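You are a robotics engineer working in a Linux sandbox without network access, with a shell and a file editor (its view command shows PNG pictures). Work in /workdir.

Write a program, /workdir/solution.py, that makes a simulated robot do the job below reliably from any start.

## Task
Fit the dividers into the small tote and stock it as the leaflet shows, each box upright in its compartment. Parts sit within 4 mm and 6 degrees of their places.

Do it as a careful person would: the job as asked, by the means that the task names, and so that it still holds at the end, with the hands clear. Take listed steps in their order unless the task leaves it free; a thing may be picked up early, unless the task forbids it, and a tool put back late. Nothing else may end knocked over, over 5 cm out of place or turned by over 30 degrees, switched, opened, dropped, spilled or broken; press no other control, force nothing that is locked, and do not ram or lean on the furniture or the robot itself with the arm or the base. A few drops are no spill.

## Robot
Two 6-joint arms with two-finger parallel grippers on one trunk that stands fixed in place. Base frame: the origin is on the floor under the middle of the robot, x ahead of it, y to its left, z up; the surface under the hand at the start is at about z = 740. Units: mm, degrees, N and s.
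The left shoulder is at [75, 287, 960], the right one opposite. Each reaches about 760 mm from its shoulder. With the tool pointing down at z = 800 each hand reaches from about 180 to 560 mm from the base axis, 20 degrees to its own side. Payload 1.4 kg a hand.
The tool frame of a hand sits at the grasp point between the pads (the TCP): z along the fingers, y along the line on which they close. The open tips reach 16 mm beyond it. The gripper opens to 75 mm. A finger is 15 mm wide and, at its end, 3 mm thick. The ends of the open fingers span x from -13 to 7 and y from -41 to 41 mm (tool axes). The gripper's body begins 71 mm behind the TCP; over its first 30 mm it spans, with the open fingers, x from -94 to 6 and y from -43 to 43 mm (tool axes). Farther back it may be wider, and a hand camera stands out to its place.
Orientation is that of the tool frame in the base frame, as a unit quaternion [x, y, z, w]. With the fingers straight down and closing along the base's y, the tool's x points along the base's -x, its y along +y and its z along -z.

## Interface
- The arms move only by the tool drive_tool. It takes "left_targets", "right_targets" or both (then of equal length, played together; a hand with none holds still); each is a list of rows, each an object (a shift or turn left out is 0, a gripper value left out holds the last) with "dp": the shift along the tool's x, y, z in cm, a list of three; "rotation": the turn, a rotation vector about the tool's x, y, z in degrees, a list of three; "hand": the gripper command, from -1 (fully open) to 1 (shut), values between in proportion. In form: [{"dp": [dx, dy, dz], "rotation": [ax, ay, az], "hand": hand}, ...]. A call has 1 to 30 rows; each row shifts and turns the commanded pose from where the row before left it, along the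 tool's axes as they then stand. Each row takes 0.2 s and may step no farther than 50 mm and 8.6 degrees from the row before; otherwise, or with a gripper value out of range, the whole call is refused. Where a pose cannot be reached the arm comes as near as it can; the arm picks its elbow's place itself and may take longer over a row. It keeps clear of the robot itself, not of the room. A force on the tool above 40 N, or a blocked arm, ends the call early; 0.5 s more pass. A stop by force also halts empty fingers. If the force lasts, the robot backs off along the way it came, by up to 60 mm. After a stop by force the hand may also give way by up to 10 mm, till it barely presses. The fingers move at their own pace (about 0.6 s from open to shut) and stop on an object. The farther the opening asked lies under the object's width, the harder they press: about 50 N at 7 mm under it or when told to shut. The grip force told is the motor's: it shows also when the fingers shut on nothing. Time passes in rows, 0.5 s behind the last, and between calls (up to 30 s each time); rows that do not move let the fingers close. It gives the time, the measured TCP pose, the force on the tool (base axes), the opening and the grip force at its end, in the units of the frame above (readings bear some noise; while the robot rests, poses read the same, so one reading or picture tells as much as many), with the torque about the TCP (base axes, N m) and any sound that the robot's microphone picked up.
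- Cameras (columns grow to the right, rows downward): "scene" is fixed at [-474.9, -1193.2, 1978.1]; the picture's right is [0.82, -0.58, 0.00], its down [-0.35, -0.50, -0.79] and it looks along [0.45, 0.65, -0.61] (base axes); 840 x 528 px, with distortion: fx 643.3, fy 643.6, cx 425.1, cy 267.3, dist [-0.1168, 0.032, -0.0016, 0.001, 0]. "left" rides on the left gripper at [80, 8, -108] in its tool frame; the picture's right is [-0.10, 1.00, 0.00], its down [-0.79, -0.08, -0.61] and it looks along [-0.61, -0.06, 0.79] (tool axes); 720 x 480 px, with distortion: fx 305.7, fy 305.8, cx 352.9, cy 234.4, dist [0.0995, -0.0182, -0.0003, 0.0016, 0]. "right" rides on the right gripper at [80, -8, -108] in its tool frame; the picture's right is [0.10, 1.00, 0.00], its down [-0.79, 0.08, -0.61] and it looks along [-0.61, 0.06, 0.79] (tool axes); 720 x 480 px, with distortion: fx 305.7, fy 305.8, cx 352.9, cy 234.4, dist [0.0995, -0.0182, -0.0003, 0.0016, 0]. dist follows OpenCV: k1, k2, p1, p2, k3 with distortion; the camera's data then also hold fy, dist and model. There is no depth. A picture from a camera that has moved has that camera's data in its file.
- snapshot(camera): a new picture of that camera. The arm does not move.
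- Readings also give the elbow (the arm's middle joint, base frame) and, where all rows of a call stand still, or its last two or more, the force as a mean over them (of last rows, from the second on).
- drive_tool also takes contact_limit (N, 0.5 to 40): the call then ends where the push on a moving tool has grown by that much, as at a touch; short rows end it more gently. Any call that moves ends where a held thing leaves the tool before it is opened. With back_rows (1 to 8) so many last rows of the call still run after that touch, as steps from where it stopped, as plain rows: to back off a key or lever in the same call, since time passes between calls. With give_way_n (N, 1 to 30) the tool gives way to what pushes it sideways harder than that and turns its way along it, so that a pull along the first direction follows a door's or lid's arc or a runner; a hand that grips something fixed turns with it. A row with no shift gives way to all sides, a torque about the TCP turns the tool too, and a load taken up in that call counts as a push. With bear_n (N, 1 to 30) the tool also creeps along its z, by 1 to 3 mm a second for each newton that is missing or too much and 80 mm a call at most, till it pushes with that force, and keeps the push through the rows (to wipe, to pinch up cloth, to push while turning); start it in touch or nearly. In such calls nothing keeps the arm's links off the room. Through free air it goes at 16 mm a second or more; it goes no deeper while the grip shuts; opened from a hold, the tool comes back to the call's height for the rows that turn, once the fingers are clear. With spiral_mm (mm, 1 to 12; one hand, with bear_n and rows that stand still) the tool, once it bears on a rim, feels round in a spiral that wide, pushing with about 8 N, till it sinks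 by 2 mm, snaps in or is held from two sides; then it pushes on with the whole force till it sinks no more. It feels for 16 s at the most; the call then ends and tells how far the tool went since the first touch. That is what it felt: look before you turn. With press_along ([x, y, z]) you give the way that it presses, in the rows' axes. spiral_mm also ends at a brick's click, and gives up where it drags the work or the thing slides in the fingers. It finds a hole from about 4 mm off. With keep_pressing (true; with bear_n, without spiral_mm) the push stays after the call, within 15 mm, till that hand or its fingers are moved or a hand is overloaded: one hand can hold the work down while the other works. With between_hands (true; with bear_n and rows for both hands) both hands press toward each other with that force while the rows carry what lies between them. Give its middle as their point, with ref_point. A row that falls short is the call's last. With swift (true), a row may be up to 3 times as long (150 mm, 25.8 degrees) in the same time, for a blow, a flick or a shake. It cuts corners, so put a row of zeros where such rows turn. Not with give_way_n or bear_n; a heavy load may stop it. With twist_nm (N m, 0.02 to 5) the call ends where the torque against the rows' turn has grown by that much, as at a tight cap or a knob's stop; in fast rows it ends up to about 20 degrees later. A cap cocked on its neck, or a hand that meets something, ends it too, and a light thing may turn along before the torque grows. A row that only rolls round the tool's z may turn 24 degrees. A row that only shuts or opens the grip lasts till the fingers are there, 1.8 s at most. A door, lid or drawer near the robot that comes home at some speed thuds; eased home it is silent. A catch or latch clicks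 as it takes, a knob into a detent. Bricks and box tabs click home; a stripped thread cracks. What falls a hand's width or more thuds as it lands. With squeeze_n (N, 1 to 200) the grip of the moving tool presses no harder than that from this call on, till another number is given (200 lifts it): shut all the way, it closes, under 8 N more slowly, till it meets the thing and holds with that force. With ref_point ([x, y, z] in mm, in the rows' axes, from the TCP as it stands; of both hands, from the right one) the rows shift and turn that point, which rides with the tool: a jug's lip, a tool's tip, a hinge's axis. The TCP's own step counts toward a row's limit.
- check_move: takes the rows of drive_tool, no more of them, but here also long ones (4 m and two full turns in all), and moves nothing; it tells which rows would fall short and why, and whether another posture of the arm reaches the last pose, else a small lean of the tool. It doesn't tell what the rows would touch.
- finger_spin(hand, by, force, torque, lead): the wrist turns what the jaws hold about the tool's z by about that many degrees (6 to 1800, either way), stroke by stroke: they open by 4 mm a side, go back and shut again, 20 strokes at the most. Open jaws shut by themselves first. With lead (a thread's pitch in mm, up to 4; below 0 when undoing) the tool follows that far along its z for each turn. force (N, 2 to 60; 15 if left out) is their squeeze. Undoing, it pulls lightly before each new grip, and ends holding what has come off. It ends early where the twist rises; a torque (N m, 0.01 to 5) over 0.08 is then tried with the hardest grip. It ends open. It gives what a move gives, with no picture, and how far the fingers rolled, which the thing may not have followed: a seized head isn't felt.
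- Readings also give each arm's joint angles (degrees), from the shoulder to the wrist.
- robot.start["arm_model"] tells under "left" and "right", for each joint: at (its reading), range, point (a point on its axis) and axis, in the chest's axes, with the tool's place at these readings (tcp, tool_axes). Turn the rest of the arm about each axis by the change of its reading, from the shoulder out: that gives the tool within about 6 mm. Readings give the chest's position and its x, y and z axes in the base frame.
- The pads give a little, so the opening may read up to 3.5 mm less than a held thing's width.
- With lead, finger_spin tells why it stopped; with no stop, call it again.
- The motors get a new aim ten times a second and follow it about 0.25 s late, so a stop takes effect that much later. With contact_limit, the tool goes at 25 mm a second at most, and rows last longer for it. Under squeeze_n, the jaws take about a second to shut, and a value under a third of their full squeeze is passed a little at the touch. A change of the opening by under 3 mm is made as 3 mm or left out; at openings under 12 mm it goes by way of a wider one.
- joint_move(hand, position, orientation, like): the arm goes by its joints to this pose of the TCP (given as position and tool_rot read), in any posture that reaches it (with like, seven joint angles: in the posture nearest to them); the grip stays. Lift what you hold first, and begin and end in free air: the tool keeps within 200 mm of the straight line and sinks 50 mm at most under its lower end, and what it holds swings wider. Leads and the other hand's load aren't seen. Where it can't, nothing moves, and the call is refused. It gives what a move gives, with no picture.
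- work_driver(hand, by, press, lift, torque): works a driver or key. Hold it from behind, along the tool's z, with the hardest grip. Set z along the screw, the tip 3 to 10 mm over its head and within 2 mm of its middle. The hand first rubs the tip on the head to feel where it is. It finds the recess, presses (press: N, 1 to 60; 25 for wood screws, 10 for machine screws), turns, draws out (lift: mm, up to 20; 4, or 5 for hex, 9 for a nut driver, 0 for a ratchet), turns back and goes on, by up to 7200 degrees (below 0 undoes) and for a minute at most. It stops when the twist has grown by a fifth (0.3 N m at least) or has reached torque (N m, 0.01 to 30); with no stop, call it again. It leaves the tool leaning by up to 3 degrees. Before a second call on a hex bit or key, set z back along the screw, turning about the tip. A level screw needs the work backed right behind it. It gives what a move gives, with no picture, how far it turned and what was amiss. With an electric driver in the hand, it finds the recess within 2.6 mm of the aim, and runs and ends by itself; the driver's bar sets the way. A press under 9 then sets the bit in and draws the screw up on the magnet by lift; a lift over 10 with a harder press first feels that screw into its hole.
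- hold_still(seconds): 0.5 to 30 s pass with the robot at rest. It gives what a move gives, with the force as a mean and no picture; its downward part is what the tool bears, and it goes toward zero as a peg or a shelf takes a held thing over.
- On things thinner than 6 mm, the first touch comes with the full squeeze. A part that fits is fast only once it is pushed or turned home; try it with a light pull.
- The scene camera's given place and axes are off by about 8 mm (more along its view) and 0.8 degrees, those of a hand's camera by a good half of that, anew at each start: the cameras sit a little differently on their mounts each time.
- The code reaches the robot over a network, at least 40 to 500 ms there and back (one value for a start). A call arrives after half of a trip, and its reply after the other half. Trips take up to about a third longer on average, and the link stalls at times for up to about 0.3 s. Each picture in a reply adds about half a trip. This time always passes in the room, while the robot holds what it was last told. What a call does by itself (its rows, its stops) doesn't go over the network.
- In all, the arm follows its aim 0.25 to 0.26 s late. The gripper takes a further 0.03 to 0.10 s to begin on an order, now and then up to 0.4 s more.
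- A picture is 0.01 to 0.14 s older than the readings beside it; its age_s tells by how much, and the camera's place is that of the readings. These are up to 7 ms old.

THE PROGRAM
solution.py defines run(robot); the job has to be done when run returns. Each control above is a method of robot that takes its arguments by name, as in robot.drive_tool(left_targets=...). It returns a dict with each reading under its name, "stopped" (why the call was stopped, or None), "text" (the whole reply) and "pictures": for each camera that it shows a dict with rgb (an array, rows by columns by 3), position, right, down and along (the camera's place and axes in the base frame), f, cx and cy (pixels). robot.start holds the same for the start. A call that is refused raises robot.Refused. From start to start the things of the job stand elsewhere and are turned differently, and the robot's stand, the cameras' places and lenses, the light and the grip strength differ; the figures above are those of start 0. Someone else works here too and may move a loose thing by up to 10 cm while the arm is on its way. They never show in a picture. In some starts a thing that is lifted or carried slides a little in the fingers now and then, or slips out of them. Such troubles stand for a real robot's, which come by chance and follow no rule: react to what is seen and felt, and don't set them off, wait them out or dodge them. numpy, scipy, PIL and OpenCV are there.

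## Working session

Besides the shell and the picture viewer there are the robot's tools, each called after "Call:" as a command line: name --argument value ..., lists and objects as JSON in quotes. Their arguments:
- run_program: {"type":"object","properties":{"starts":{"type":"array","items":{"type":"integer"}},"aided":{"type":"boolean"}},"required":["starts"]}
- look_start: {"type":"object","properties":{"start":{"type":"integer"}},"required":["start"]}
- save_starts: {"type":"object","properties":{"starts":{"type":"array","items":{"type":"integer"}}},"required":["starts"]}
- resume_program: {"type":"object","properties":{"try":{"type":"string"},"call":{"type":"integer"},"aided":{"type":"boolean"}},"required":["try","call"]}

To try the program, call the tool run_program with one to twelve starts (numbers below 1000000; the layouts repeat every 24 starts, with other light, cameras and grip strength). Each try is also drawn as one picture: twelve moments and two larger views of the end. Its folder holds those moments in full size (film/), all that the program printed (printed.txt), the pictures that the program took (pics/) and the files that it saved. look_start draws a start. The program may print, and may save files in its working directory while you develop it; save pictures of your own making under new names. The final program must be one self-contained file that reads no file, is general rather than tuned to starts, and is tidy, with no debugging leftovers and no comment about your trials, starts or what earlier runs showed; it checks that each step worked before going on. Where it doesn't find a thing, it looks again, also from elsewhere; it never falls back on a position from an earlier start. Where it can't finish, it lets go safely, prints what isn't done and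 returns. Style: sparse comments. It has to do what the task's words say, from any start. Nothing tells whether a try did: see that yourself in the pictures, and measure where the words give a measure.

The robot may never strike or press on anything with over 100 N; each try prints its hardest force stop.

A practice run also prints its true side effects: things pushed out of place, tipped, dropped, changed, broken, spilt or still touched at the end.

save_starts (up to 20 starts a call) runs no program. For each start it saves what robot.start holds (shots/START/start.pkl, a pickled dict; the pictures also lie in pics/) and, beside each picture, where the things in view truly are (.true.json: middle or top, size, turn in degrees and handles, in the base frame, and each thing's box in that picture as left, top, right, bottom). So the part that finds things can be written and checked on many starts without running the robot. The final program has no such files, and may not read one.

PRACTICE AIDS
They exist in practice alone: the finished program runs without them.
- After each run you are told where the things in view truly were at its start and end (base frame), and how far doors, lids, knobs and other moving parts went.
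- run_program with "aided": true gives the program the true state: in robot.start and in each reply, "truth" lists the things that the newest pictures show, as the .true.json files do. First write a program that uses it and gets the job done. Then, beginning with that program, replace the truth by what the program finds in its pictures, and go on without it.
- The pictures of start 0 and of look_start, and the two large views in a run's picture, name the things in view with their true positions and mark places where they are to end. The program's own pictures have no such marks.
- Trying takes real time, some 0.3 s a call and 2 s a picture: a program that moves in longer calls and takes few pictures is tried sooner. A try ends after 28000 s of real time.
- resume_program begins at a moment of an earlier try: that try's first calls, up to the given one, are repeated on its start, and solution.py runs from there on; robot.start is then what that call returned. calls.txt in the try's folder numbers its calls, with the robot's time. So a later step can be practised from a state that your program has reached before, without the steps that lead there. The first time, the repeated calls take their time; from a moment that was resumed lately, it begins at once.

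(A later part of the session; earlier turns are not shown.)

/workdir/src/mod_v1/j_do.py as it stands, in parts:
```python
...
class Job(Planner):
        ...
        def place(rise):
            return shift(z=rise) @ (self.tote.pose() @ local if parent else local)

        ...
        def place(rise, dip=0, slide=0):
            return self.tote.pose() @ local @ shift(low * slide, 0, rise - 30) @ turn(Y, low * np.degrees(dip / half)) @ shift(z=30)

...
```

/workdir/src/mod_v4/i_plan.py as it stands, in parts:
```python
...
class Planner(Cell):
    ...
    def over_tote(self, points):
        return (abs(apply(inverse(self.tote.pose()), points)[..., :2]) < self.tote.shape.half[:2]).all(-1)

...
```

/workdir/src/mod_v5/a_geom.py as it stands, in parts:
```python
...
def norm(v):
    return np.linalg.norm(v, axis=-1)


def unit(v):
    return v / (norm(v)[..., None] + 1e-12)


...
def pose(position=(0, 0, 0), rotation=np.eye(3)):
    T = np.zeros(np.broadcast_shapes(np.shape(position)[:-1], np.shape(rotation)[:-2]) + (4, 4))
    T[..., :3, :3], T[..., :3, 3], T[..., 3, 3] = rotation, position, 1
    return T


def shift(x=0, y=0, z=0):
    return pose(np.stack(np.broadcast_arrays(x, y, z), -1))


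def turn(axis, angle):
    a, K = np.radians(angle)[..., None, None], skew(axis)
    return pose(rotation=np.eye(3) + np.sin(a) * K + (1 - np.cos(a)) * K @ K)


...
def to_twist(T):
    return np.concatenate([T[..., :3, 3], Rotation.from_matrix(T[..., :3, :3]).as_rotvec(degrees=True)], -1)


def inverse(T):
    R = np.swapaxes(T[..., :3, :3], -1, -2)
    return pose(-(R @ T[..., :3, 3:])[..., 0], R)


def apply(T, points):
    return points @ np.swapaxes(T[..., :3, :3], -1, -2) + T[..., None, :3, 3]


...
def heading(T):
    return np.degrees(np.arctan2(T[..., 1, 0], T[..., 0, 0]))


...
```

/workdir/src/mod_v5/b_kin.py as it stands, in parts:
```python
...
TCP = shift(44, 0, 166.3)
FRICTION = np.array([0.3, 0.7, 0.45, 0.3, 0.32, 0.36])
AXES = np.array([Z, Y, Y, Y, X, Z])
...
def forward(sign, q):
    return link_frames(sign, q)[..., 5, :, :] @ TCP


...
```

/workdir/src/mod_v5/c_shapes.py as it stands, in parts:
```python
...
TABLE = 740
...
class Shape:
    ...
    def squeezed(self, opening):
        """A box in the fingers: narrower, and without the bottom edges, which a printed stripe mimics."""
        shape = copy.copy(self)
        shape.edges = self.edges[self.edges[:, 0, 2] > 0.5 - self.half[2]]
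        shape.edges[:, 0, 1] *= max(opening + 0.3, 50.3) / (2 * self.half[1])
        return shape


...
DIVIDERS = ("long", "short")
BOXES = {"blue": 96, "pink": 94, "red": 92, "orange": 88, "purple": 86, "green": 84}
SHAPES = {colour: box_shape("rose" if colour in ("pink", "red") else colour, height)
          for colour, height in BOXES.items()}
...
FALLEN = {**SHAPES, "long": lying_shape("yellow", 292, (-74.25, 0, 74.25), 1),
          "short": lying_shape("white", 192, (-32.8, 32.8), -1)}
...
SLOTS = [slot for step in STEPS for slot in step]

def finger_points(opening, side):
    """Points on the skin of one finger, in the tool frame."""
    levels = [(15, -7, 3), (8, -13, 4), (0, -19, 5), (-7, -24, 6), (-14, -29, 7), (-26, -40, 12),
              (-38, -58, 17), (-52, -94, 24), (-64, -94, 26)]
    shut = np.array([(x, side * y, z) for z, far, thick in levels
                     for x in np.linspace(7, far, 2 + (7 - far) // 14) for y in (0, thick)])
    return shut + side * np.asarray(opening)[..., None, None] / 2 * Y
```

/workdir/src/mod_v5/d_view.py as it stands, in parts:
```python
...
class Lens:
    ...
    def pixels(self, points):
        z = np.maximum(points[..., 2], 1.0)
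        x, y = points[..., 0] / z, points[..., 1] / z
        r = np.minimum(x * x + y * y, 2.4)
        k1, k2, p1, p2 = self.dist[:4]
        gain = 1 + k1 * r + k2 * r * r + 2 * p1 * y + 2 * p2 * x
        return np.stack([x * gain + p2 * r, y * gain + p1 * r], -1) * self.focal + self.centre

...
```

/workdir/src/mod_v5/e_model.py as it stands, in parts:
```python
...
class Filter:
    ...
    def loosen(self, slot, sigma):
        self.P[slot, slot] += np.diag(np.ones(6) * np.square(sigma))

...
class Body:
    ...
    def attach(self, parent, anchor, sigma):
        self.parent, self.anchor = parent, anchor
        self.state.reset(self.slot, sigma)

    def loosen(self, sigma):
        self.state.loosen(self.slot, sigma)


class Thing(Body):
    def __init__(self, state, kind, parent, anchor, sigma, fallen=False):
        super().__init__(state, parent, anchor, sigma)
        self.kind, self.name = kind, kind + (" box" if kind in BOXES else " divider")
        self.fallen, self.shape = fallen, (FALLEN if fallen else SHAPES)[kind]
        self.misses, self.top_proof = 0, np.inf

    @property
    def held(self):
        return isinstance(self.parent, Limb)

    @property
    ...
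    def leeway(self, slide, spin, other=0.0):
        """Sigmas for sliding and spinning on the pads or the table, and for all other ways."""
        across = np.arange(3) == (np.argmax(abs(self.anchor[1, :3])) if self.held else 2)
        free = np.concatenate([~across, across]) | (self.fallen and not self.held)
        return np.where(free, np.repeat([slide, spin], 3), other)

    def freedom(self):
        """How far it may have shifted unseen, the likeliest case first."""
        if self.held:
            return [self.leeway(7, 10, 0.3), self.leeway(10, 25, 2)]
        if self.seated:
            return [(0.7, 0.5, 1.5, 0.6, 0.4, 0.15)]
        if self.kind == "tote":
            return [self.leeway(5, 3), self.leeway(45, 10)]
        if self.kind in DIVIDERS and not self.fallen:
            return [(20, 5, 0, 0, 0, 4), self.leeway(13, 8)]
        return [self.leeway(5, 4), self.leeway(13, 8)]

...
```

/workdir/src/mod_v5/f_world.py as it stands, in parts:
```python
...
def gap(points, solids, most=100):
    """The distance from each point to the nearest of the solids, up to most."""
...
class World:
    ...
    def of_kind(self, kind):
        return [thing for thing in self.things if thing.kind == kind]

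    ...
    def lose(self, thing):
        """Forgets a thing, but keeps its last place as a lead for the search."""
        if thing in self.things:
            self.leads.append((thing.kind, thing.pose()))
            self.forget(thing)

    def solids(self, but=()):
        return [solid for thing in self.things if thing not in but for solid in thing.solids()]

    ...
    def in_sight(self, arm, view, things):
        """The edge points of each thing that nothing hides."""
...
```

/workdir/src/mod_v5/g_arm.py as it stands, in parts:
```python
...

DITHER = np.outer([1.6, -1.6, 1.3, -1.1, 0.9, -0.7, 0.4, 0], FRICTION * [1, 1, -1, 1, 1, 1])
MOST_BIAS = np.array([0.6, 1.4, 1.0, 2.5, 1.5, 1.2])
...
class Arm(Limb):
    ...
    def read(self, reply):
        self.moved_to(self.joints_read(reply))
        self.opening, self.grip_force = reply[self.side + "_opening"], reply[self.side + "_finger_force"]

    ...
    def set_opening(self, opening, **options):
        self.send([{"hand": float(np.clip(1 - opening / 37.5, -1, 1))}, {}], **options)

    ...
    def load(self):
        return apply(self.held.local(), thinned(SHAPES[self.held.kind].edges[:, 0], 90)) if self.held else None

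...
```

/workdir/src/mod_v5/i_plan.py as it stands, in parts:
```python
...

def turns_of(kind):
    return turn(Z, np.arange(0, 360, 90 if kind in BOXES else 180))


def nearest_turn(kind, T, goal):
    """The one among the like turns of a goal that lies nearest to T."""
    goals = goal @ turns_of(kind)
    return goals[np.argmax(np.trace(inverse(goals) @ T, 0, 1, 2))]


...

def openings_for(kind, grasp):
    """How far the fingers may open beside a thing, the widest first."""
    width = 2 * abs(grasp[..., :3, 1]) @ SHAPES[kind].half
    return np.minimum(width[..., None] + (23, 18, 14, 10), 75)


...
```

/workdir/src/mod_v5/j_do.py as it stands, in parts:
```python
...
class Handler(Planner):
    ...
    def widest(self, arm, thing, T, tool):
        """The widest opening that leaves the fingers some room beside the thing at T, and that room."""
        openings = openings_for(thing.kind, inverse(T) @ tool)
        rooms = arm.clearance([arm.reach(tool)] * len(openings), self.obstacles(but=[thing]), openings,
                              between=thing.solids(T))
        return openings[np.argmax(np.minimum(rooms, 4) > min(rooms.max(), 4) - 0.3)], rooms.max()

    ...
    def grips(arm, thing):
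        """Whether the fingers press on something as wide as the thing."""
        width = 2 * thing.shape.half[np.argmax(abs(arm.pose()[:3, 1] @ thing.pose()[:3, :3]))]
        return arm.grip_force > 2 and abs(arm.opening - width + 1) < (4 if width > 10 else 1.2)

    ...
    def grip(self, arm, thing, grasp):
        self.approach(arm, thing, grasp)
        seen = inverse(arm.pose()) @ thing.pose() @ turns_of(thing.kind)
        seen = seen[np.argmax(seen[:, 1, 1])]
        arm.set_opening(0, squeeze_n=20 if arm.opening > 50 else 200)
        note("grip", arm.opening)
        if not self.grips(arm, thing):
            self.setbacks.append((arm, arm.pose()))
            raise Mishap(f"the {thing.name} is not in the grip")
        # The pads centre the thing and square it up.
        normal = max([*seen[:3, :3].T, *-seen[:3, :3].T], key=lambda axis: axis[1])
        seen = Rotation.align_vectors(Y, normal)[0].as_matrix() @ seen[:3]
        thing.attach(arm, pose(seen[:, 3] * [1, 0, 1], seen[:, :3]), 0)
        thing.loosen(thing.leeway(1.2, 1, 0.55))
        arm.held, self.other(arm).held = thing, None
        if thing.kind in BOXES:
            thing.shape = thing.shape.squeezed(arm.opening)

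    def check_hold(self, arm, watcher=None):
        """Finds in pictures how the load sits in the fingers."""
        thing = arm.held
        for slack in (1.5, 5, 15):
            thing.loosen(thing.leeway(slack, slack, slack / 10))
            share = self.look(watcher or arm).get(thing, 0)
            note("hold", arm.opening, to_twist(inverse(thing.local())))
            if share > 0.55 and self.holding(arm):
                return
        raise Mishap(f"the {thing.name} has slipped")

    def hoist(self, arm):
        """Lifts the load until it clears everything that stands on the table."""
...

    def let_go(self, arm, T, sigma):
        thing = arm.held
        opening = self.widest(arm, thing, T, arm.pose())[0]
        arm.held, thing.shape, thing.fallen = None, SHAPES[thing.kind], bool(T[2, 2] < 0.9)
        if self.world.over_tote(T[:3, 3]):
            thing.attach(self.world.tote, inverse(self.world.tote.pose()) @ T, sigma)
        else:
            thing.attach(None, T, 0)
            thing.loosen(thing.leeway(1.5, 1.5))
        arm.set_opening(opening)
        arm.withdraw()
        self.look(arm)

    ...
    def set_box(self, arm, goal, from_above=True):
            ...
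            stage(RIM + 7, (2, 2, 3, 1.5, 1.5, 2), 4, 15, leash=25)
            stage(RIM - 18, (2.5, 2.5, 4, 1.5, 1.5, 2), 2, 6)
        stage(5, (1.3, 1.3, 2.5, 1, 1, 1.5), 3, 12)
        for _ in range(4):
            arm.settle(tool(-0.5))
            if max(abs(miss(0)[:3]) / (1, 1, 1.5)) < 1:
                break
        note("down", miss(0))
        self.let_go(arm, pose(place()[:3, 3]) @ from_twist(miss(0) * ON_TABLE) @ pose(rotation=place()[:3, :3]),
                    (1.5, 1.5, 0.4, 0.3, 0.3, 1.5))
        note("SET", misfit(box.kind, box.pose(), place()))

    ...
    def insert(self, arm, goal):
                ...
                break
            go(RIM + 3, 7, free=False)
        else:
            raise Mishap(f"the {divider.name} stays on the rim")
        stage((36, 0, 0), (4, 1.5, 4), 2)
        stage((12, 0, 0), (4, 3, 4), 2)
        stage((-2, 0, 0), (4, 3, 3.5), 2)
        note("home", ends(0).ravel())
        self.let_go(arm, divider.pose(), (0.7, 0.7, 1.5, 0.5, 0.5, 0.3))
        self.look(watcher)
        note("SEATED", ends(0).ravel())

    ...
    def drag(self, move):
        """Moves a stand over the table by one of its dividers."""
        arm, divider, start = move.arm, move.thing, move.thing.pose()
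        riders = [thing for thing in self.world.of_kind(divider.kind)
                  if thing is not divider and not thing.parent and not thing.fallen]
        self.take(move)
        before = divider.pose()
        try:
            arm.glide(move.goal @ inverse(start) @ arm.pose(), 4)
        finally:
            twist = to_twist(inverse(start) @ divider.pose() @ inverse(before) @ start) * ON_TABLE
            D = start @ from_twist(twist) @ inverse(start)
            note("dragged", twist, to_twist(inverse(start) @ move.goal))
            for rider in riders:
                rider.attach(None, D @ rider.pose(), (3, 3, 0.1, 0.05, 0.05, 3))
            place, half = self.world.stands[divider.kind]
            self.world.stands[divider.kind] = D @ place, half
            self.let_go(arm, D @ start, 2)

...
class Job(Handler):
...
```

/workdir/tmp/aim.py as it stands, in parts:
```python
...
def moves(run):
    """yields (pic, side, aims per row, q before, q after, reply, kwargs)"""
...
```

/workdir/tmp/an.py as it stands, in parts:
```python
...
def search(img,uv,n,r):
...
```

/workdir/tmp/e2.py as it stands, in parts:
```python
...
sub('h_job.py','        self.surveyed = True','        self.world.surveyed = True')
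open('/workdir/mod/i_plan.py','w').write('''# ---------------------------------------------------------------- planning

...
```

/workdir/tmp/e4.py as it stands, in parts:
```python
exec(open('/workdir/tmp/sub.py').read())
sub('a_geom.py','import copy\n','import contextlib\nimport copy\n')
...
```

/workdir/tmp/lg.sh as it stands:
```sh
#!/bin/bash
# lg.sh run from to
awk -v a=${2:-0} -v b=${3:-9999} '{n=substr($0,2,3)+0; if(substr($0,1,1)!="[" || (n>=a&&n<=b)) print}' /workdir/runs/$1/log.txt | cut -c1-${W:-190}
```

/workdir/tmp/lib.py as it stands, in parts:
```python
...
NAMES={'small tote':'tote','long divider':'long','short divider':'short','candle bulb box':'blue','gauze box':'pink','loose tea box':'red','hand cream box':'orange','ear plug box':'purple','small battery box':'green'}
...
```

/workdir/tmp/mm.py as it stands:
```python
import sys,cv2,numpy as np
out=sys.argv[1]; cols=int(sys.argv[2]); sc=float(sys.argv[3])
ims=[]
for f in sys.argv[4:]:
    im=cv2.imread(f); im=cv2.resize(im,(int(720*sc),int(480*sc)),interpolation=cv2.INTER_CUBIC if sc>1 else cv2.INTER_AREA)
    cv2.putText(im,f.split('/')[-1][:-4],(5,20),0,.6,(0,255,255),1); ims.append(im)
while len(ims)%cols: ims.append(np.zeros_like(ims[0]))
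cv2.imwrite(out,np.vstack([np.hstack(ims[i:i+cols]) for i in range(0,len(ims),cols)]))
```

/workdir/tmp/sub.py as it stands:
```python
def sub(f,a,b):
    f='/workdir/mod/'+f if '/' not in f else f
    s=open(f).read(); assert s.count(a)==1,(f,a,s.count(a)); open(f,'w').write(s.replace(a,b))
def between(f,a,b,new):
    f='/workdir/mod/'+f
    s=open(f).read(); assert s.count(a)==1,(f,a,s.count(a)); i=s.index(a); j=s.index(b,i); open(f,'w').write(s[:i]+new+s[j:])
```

Call:
run_program --starts '[2]' --aided true

```text
start 2: the program ran to its end; ended at 924 s after 377 calls; force stops 0; side effects: none; picture: runs/018_start2/film.png
truly, at the start (base frame, mm): small tote middle [528.0, 96.0, 775.0], turned -95.0 degrees; long divider middle [298.0, 194.0, 776.0], turned -108.0 degrees; long divider middle [340.0, 180.0, 776.0], turned -108.0 degrees; short divider middle [488.0, 389.0, 776.0], turned -77.0 degrees; short divider middle [531.0, 399.0, 776.0], turned -77.0 degrees; short divider middle [573.0, 409.0, 776.0], turned -77.0 degrees; candle bulb box middle [471.0, -211.0, 788.0], turned -179.0 degrees; candle bulb box middle [378.0, 392.0, 788.0], turned 147.0 degrees; gauze box middle [696.0, -220.0, 787.0], turned 68.0 degrees; loose tea box middle [285.0, -128.0, 786.0], turned 155.0 degrees; hand cream box middle [590.0, -158.0, 784.0], turned -11.0 degrees; ear plug box middle [302.0, -242.0, 783.0], turned 121.0 degrees; loose tea box middle [394.0, 529.0, 786.0], turned -85.0 degrees; hand cream box middle [581.0, -363.0, 784.0], turned 54.0 degrees; ear plug box middle [308.0, -344.0, 783.0], turned 135.0 degrees; small battery box middle [391.0, -296.0, 782.0], turned 7.0 degrees
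truly, at the end (base frame, mm): small tote middle [528.0, 96.0, 775.0], turned -95.0 degrees; long divider middle [298.0, 194.0, 776.0], turned -108.0 degrees; long divider middle [340.0, 180.0, 776.0], turned -108.0 degrees; short divider middle [488.0, 389.0, 776.0], turned -77.0 degrees; short divider middle [531.0, 399.0, 776.0], turned -77.0 degrees; short divider middle [573.0, 409.0, 776.0], turned -77.0 degrees; candle bulb box middle [471.0, -211.0, 788.0], turned -179.0 degrees; candle bulb box middle [378.0, 392.0, 788.0], turned 147.0 degrees; gauze box middle [696.0, -220.0, 787.0], turned 68.0 degrees; loose tea box middle [285.0, -128.0, 786.0], turned 155.0 degrees; hand cream box middle [590.0, -158.0, 784.0], turned -11.0 degrees; ear plug box middle [302.0, -242.0, 783.0], turned 121.0 degrees; loose tea box middle [394.0, 529.0, 786.0], turned -85.0 degrees; hand cream box middle [581.0, -363.0, 784.0], turned 54.0 degrees; ear plug box middle [308.0, -344.0, 783.0], turned 135.0 degrees; small battery box middle [391.0, -296.0, 782.0], turned 7.0 degrees
pictures 0 calls 377 sim 923.7 real 220
```

```bash
cd /workdir; cat > tmp/id2.py <<'E'
exec(open('/workdir/tmp/aim.py').read().split("if __name__")[0])
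A=[]
for run in ('018_start2',):
    M=moves(run);idx=[i for i,m in enumerate(M) if m['name']=='joint_move']
    idx=[i for i in idx if i+60<len(M) and all(m['name']=='drive_tool' for m in M[i+1:i+61])]
    for i in idx:
        sg=1 if M[i]['side']=='right' else -1
        def err(m):
            a,b=forward(sg,m['aims'][-1]),forward(sg,m['q']);t=to_twist(inverse(a)@b)
            sw=turn(Z,-sg*m['q'][0])[:3,:3]
            return np.r_[sw@(b-a)[:3,3],sw@a[:3,:3]@t[3:]]
        D=M[i+1:i+61][1::2];A.append(np.array([err(m) for m in D]).reshape(5,6,6))
A=np.array(A);print(A.shape)
for k in range(6): print('dither',k,'within sd',np.sqrt(A[:,:,k].var(1,ddof=1).mean(0)).round(2),'mean',A[:,:,k].mean((0,1)).round(2),'between',A[:,:,k].mean(1).std(0).round(2))
E
python3 tmp/id2.py
```

```text
(6, 5, 6, 6)
dither 0 within sd [0.61 0.5  1.35 0.1  0.16 0.09] mean [-0.4  -0.09 -0.24 -0.04  0.15  0.01] between [0.74 0.37 0.44 0.09 0.11 0.05]
dither 1 within sd [0.58 0.6  1.   0.09 0.13 0.09] mean [-0.34 -0.04 -0.83 -0.    0.18  0.02] between [0.64 0.42 0.4  0.15 0.07 0.07]
dither 2 within sd [0.73 0.6  0.75 0.07 0.15 0.09] mean [-0.5   0.03 -0.85 -0.01  0.22  0.06] between [0.51 0.57 0.15 0.12 0.02 0.12]
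dither 3 within sd [0.83 0.65 1.4  0.09 0.17 0.1 ] mean [-0.13 -0.17 -0.78 -0.05  0.23 -0.02] between [0.65 0.62 0.9  0.1  0.12 0.05]
dither 4 within sd [0.96 0.65 1.59 0.08 0.23 0.07] mean [-0.49  0.09 -1.92 -0.01  0.34  0.04] between [0.72 0.61 0.87 0.12 0.11 0.05]
dither 5 within sd [0.74 0.68 1.94 0.08 0.22 0.16] mean [-0.2   0.15 -0.74  0.    0.22  0.04] between [0.77 0.58 0.31 0.12 0.04 0.09]
```

```bash
cd /workdir; W=200 tmp/lg.sh 016_start19 1 14 | grep -v "try \|False$"; python3 tmp/mm.py tmp/a.png 2 1.0 runs/016_start19/v001.jpg runs/016_start19/v003.jpg runs/016_start19/v004.jpg runs/016_start19/v005.jpg
```

```text
[  1]   see r 4.8 pur1.00 ora1.00 red1.00
[  1]         new purple [ 329. -146.  783.] 0.84 0.65 111.0 1.0 0.22 True
[  1]         new orange [ 541. -224.  784.] 0.72 0.59 114.0 1.0 0.4 True
[  1]         new red [ 455. -491.  786.] 0.75 0.6 114.0 1.0 0.3 True
[  2]   see l 2.1 blu1.00 tot1.00
[  2]         new blue [400. 447. 788.] 0.87 0.75 117.0 1.0 0.26 True
[  2]         new tote [521.  66. 775.] 0.79 0.77 157.0 0.51 0.35 True
[  3]   see r 3.1 ora0.74 tot0.77 lea1.00
[  3]         review orange 0.0 0.0 55 0.74 0.75 [ 7.6  2.6  0.   0.   0.  -1.1] True
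[  3]         new leaflet [709. 230. 868.] 0.94 0.94 89.0 0.29 0.42 True
[  4]   see r 1.7 
[  5]   see r 2.7 pur0.70 ora0.04 red0.79 tot0.00 pur1.00 ora1.00
[  5]         new purple [ 488. -303.  783.] 0.71 0.57 111.0 1.0 0.28 True
[  5]         new orange [ 272. -256.  784.] 0.76 0.5 114.0 1.0 0.27 True
[  6]   see r 1.4 
[  7]   see l 3.5 blu0.85 tot0.85 lea0.10 red1.00 sho1.00
[  7]         new red [691. 362. 786.] 0.85 0.69 114.0 1.0 0.25 True
[  7]         new short [484. 356. 776.] 0.8 0.54 140.0 1.0 0.53 True
[  8]   see l 1.7 blu0.85 tot0.99 red0.86 sho0.83 lea1.00 sho1.00 sho1.00
[  8]         new leaflet [704.  10. 868.] 1.0 1.0 117.0 0.33 0.27 True
[  8]         new short [572. 352. 776.] 0.94 0.93 144.0 0.96 0.33 True
[  8]         new short [528. 354. 776.] 0.88 0.75 153.0 1.0 0.34 True
[  9]   see l 3.7 pur0.88 red0.92 tot0.98 pur0.36 ora0.77 sho0.87 sho0.65
[  9]         review tote 0.38 0.36 244 0.98 0.95 [-3.3 -1.2  0.   0.   0.  -1. ] True
[  9]         review purple 0.34 0.0 64 0.88 0.56 [ 1.8  7.2  0.   0.   0.  -2.1] True
[  9]         review orange 0.36 0.0 114 0.77 0.63 [-8.1 -1.6  0.   0.   0.   1.5] True
[ 10]   see l 1.3 pur0.25 tot0.95 red0.94 sho0.95 lea1.00 sho0.85 sho0.77 lon1.00
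[ 10]         review tote 0.41 0.33 258 0.95 0.84 [3.1 1.7 0.  0.  0.  0.8] True
[ 10]         new long [327. 100. 776.] 0.93 0.93 199.0 1.0 0.51 True
[ 11]   see r 3.5 red0.23 ora0.40 ora0.19 pur0.14
[ 12]   see r 0.6 
[ 13]   see l 0.2 
[ 14]   see r 0.9 
```

View /workdir/tmp/a.png

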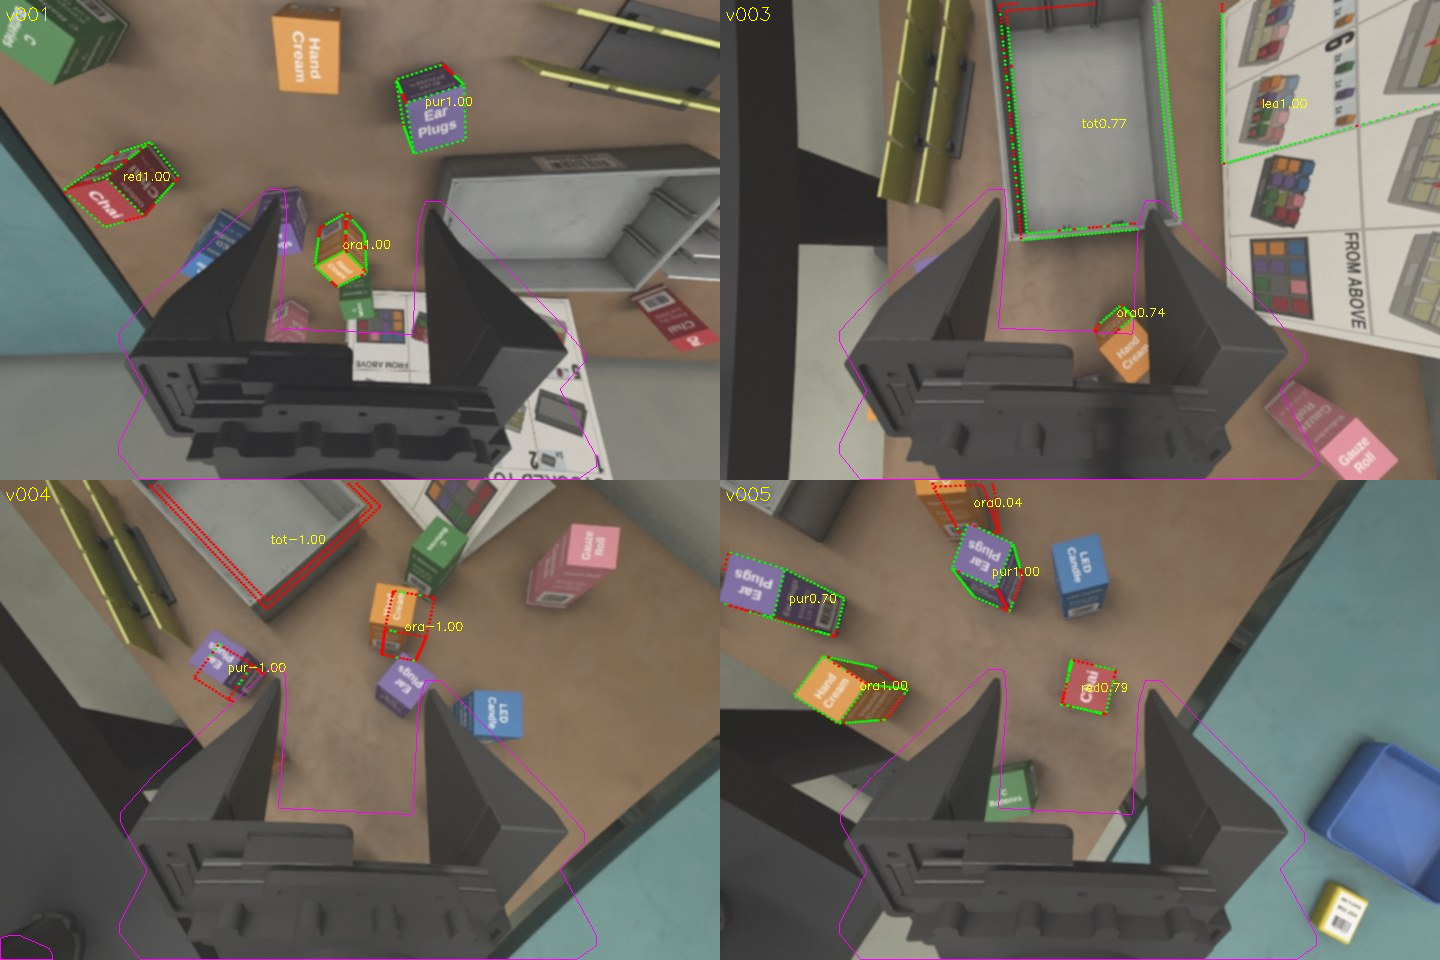

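```bash
cd /workdir; cat > tmp/e1.py <<'E'
exec(open('/workdir/tmp/sub.py').read())
sub('b_kin','FRICTION = np.array([0.3, 0.7, 0.45, 0.3, 0.32, 0.36])','FRICTION = np.array([0.27, 0.85, 0.62, 0.5, 0.38, 0.35])')
sub('g_arm','DITHER = np.outer([1.6, -1.6, 1.3, -1.1, 0.9, -0.7, 0.4, 0], FRICTION * [1, 1, -1, 1, 1, 1])',
 'DITHER = np.outer([*np.linspace(2.4, 0.7, 20) * (-1) ** np.arange(20), 0], FRICTION * [1, 1, -1, 1, 1, 1])')
# bookkeeping of the hold moves into the world
sub('j_do','''        seen = inverse(arm.pose()) @ thing.pose() @ turns_of(thing.kind)
        seen = seen[np.argmax(seen[:, 1, 1])]
        arm.set_opening(0''','''        seen = inverse(arm.pose()) @ thing.pose()
        arm.set_opening(0''')
between('j_do','        # The pads centre the thing and squa' ,'    def check_hold','''        self.world.take_up(arm, thing, seen)

''')
sub('j_do','''        thing = arm.held
        opening = self.widest(arm, thing, T, arm.pose())[0]
        arm.held, thing.shape, thing.fallen = None, SHAPES[thing.kind], bool(T[2, 2] < 0.9)
        if self.world.over_tote(T[:3, 3]):
            thing.attach(self.world.tote, inverse(self.world.tote.pose()) @ T, sigma)
        else:
            thing.attach(None, T, 0)
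            thing.loosen(thing.leeway(1.5, 1.5))
        arm.set_opening(opening)
''','''        opening = self.widest(arm, arm.held, T, arm.pose())[0]
        self.world.set_free(arm, T)
        arm.set_opening(opening)
''')
sub('j_do','def let_go(self, arm, T, sigma):','def let_go(self, arm, T):')
sub('j_do','''@ pose(rotation=place()[:3, :3]),
                    (1.5, 1.5, 0.4, 0.3, 0.3, 1.5))''','''@ pose(rotation=place()[:3, :3]))''')
sub('j_do','self.let_go(arm, divider.pose(), (0.7, 0.7, 1.5, 0.5, 0.5, 0.3))','self.let_go(arm, divider.pose())')
sub('j_do','self.let_go(arm, D @ start, 2)','self.let_go(arm, D @ start)')
sub('f_world','''    def solids(self, but=()):''','''    def take_up(self, arm, thing, seen):
        """Notes a thing, last seen so in the tool's frame, as gripped: the pads centre it and square it up."""
        seen = max(seen @ turns_of(thing.kind), key=lambda T: T[1, 1])
        normal = max([*seen[:3, :3].T, *-seen[:3, :3].T], key=lambda axis: axis[1])
        seen = Rotation.align_vectors(Y, normal)[0].as_matrix() @ seen[:3]
        thing.attach(arm, pose(seen[:, 3] * [1, 0, 1], seen[:, :3]), 0)
        thing.loosen(thing.leeway(1.2, 1, 0.55))
        for limb in self.arms:
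            limb.held = thing if limb is arm else None
        if thing.kind in BOXES:
            thing.shape = thing.shape.squeezed(arm.opening)

    def set_free(self, arm, T):
        """Notes the load as let go at T. A divider that close to its place is guided by its slots."""
        thing, arm.held = arm.held, None
        thing.fallen = bool(T[2, 2] < 0.9)
        thing.shape = (FALLEN if thing.fallen else SHAPES)[thing.kind]
        if not self.over_tote(T[:3, 3]):
            thing.attach(None, T, 0)
            thing.loosen(thing.leeway(1.5, 1.5))
            return
        local = inverse(self.tote.pose()) @ T
        if thing.kind in BOXES:
            thing.attach(self.tote, local, (1.5, 1.5, 0.3, 0.2, 0.2, 1.5))
        else:
            homes = [nearest_turn(kind, local, home) for kind, home in SLOTS
                     if kind == thing.kind and norm((home - local)[:3, 3]) < 5]
            thing.attach(self.tote, [*homes, local][0], thing.IN_SLOTS)

    def solids(self, but=()):''')
s=open('/workdir/mod/i_plan.py').read()
a=s.index('def turns_of');b=s.index('def openings_for')
blk=s[a:b];open('/workdir/mod/i_plan.py','w').write(s[:a]+s[b:])
sub('c_shapes','def finger_points(',blk+'def finger_points(')
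sub('e_model','''class Thing(Body):
''','''class Thing(Body):
    IN_SLOTS = (0.7, 0.5, 1.5, 0.6, 0.4, 0.15)

''')
sub('e_model','return [(0.7, 0.5, 1.5, 0.6, 0.4, 0.15)]','return [self.IN_SLOTS]')
E
cat tmp/sub.py; python3 tmp/e1.py
cat > tmp/obs.py <<'E'
"""Passive observer: feeds a recorded run to the present perception code."""
import sys,os,pickle,re,time,types,glob,warnings
os.environ['OMP_NUM_THREADS']='1';os.environ['OPENBLAS_NUM_THREADS']='1'
warnings.simplefilter('ignore')
exec(''.join(open(f).read() for f in sorted(glob.glob(os.environ.get('MOD','/workdir/mod')+'/[a-y]_*.py'))))
exec(open('/workdir/tmp/lib.py').read().split('\n',2)[2])
cv2.setNumThreads(1)
def note(*a): pass
class Fake:
    def __init__(s,start): s.start=start
def observe(run,upto=9999,seed=0):
    global RNG
    RNG=np.random.default_rng(seed)
    d=pickle.load(open(f'/workdir/runs/{run}/log.pkl','rb'));log=open(f'/workdir/runs/{run}/log.txt').read()
    m=re.search(r'\[ *(\d+)\] (MOVE|DRAG)',log);sv=int(m[1]) if m else 9999
    job=Job(Fake(d['start']));w=job.world;A={a.side:a for a in job.arms};n=0
    def see(arm,pic,truth):
        nonlocal n
        n+=1;w.notes=[];t=time.time();sh=w.see(arm,pic)
        if n==sv: w.surveyed=True
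        return types.SimpleNamespace(n=n,job=job,w=w,arm=arm,sh=sh,truth=truth or [],pic=pic,dt=time.time()-t,sv=sv)
    for a in job.arms: yield see(a,d['start']['pictures'][a.side],d['start'].get('truth'))
    for name,k,r in d['calls']:
        if n>=upto: return
        if name=='snapshot': yield see(A[k['camera']],r['pictures'][k['camera']],r.get('truth'));continue
        if 'left_joint angles' not in r: continue
        arm=A[k.get('hand') or ('left' if 'left_targets' in k else 'right')];rows=k.get(arm.side+'_targets',[{}]);hand=rows[0].get('hand')
        T0,q0=arm.pose(),arm.q
        if hand is not None and hand<0.99 and arm.held:
            t=arm.held;T=t.pose()
            if t.kind in BOXES and T[2,2]>.9: T=shift(*T[:2,3],TABLE+t.shape.half[2]+4*w.over_tote(T[:3,3]).item())@turn(Z,heading(T))
            elif not w.over_tote(T[:3,3]): T=shift(*T[:2,3],776)@turn(Z,heading(T))
            if job.grips(arm,t): w.set_free(arm,T)
            else: w.lose(t);arm.held=None
        for a in job.arms: a.read(r)
        if hand is not None and hand>=0.99 and w.things:
            t=min([t for t in w.things if t.kind not in('tote','leaflet')],key=lambda t:gap(T0[:3,3],t.solids()))
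            if gap(T0[:3,3],t.solids())<12 and job.grips(arm,t): w.take_up(arm,t,inverse(T0)@t.pose())
        elif arm.held:
            t=arm.held
            if not job.grips(arm,t): w.lose(t);arm.held=None
            elif abs(arm.q-q0).max()>9: t.loosen(t.leeway(1.5,1.5,.15))
            elif abs(arm.q-q0).max()>.9:
                t.loosen(t.leeway(.4,.4,.1))
                if t.kind in DIVIDERS and w.of_kind('tote'): w.tote.loosen((.7,.7,0,0,0,.3))
def errors(o):
    """position errors of the things that the picture confirms, relative to the truth"""
    out={}
    for t,s in o.sh.items():
        c=[u for u in o.truth if NAMES.get(u['name'])==t.kind]
        if c: 
            u=min(c,key=lambda u:norm(t.pose()[:3,3]-u['centre']));out[t]=t.pose()[:3,3]-u['centre']
    return out
E
cat > tmp/rim.py <<'E'
exec(open('/workdir/tmp/obs.py').read())
R=[]
for run,upto in [(sys.argv[1],int(sys.argv[2]))]:
  for o in observe(run,upto):
    if o.n<o.sv: continue
    tote=o.w.tote;T=inverse(o.arm.camera.pose())@tote.pose();eye=inverse(T)[:3,3];v=o.w.view
    e=o.w.in_sight(o.arm,v,[tote]).get(tote)
    if e is None or o.sh.get(tote,0)<.5: continue
    e=e[(abs(abs(e[:,0,0])-105)<.1)|(abs(abs(e[:,0,1])-155)<.1)]
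    e=e[np.minimum(105-abs(e[:,0,0]),155-abs(e[:,0,1]))+np.maximum(105-abs(e[:,0,0]),155-abs(e[:,0,1]))>15]
    for p,dv,_,_ in e:
        out=np.cross(dv,Z);out*=np.sign(out@p);s=np.arange(-13,5.01,.1)
        uv=v.lens.pixels(apply(T,p+s[:,None]*out)).astype(np.float32)
        if (uv<2).any() or (uv>v.lens.size-3).any(): continue
        prof=cv2.remap(v.rgb,uv[None],None,cv2.INTER_CUBIC)[0];al=v.lens.pixels(apply(T,np.array([p,p+dv])));al=unit(al[1]-al[0]);dd=uv[-1]-uv[0]
        scale=abs(al[0]*dd[1]-al[1]*dd[0])/18
        R.append((scale,np.degrees(np.arctan2((eye-p)@out,eye[2]-p[2])),prof))
pickle.dump(R,open(f'/workdir/tmp/rim_{sys.argv[1]}.pkl','wb'))
E
(python3 tmp/rim.py 015_start3 130 & python3 tmp/rim.py 016_start4 130; wait) 2>&1 | tail
```

```text
def sub(f,a,b):
    f='/workdir/mod/'+f if '/' not in f else f
    s=open(f).read(); assert s.count(a)==1,(f,a,s.count(a)); open(f,'w').write(s.replace(a,b))
def between(f,a,b,new):
    f='/workdir/mod/'+f
    s=open(f).read(); assert s.count(a)==1,(f,a,s.count(a)); i=s.index(a); j=s.index(b,i); open(f,'w').write(s[:i]+new+s[j:])
    for o in observe(run,upto):
             ~~~~~~~^^^^^^^^^^
  File "<string>", line 38, in observe
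AttributeError: 'World' object has no attribute 'take_up'
Traceback (most recent call last):
  File "/workdir/tmp/rim.py", line 4, in <module>
    for o in observe(run,upto):
             ~~~~~~~^^^^^^^^^^
  File "<string>", line 38, in observe
AttributeError: 'World' object has no attribute 'take_up'Traceback (most recent call last):
  File "/workdir/tmp/e1.py", line 2, in <module>
    sub('b_kin','FRICTION = np.array([0.3, 0.7, 0.45, 0.3, 0.32, 0.36])','FRICTION = np.array([0.27, 0.85, 0.62, 0.5, 0.38, 0.35])')
    ~~~^^^^^^^^^^^^^^^^^^^^^^^^^^^^^^^^^^^^^^^^^^^^^^^^^^^^^^^^^^^^^^^^^^^^^^^^^^^^^^^^^^^^^^^^^^^^^^^^^^^^^^^^^^^^^^^^^^^^^^^^^^^^^
  File "<string>", line 3, in sub
FileNotFoundError: [Errno 2] No such file or directory: '/workdir/mod/b_kin'
```

```bash
cd /workdir; cat > tmp/sub.py <<'E'
def _p(f): return f if '/' in f else '/workdir/mod/'+f+('' if f.endswith('.py') else '.py')
def sub(f,a,b):
    f=_p(f);s=open(f).read(); assert s.count(a)==1,(f,a,s.count(a)); open(f,'w').write(s.replace(a,b))
def between(f,a,b,new):
    f=_p(f);s=open(f).read(); assert s.count(a)==1,(f,a,s.count(a)); i=s.index(a); j=s.index(b,i); open(f,'w').write(s[:i]+new+s[j:])
E
python3 tmp/e1.py && (python3 tmp/rim.py 015_start3 130 & python3 tmp/rim.py 016_start4 130; wait) 2>&1 | tail
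cat > tmp/rim2.py <<'E'
import pickle,numpy as np,cv2
s=np.arange(-13,5.01,.1);ims=[]
for run in ('015_start3','016_start4'):
    R=[r for r in pickle.load(open(f'/workdir/tmp/rim_{run}.pkl','rb')) if r[0]>1.5];R.sort(key=lambda r:r[1])
    im=np.array([r[2] for r in R]);idx=np.linspace(0,len(R)-1,800).astype(int);im=cv2.resize(np.clip(im[idx]*1.2,0,255).astype(np.uint8),None,fx=3.5,fy=1)
    for x in (-8,-5,0): im[::6,int((x+13)*35+1)]=(255,0,0)
    for k in range(0,800,80): cv2.putText(im,f'{R[idx[k]][1]:.0f}',(0,k+12),0,.5,(255,255,0))
    ims.append(im)
cv2.imwrite('/workdir/tmp/a.png',np.hstack(ims)[...,::-1])
E
python3 tmp/rim2.py
```

```text
(no output)
```

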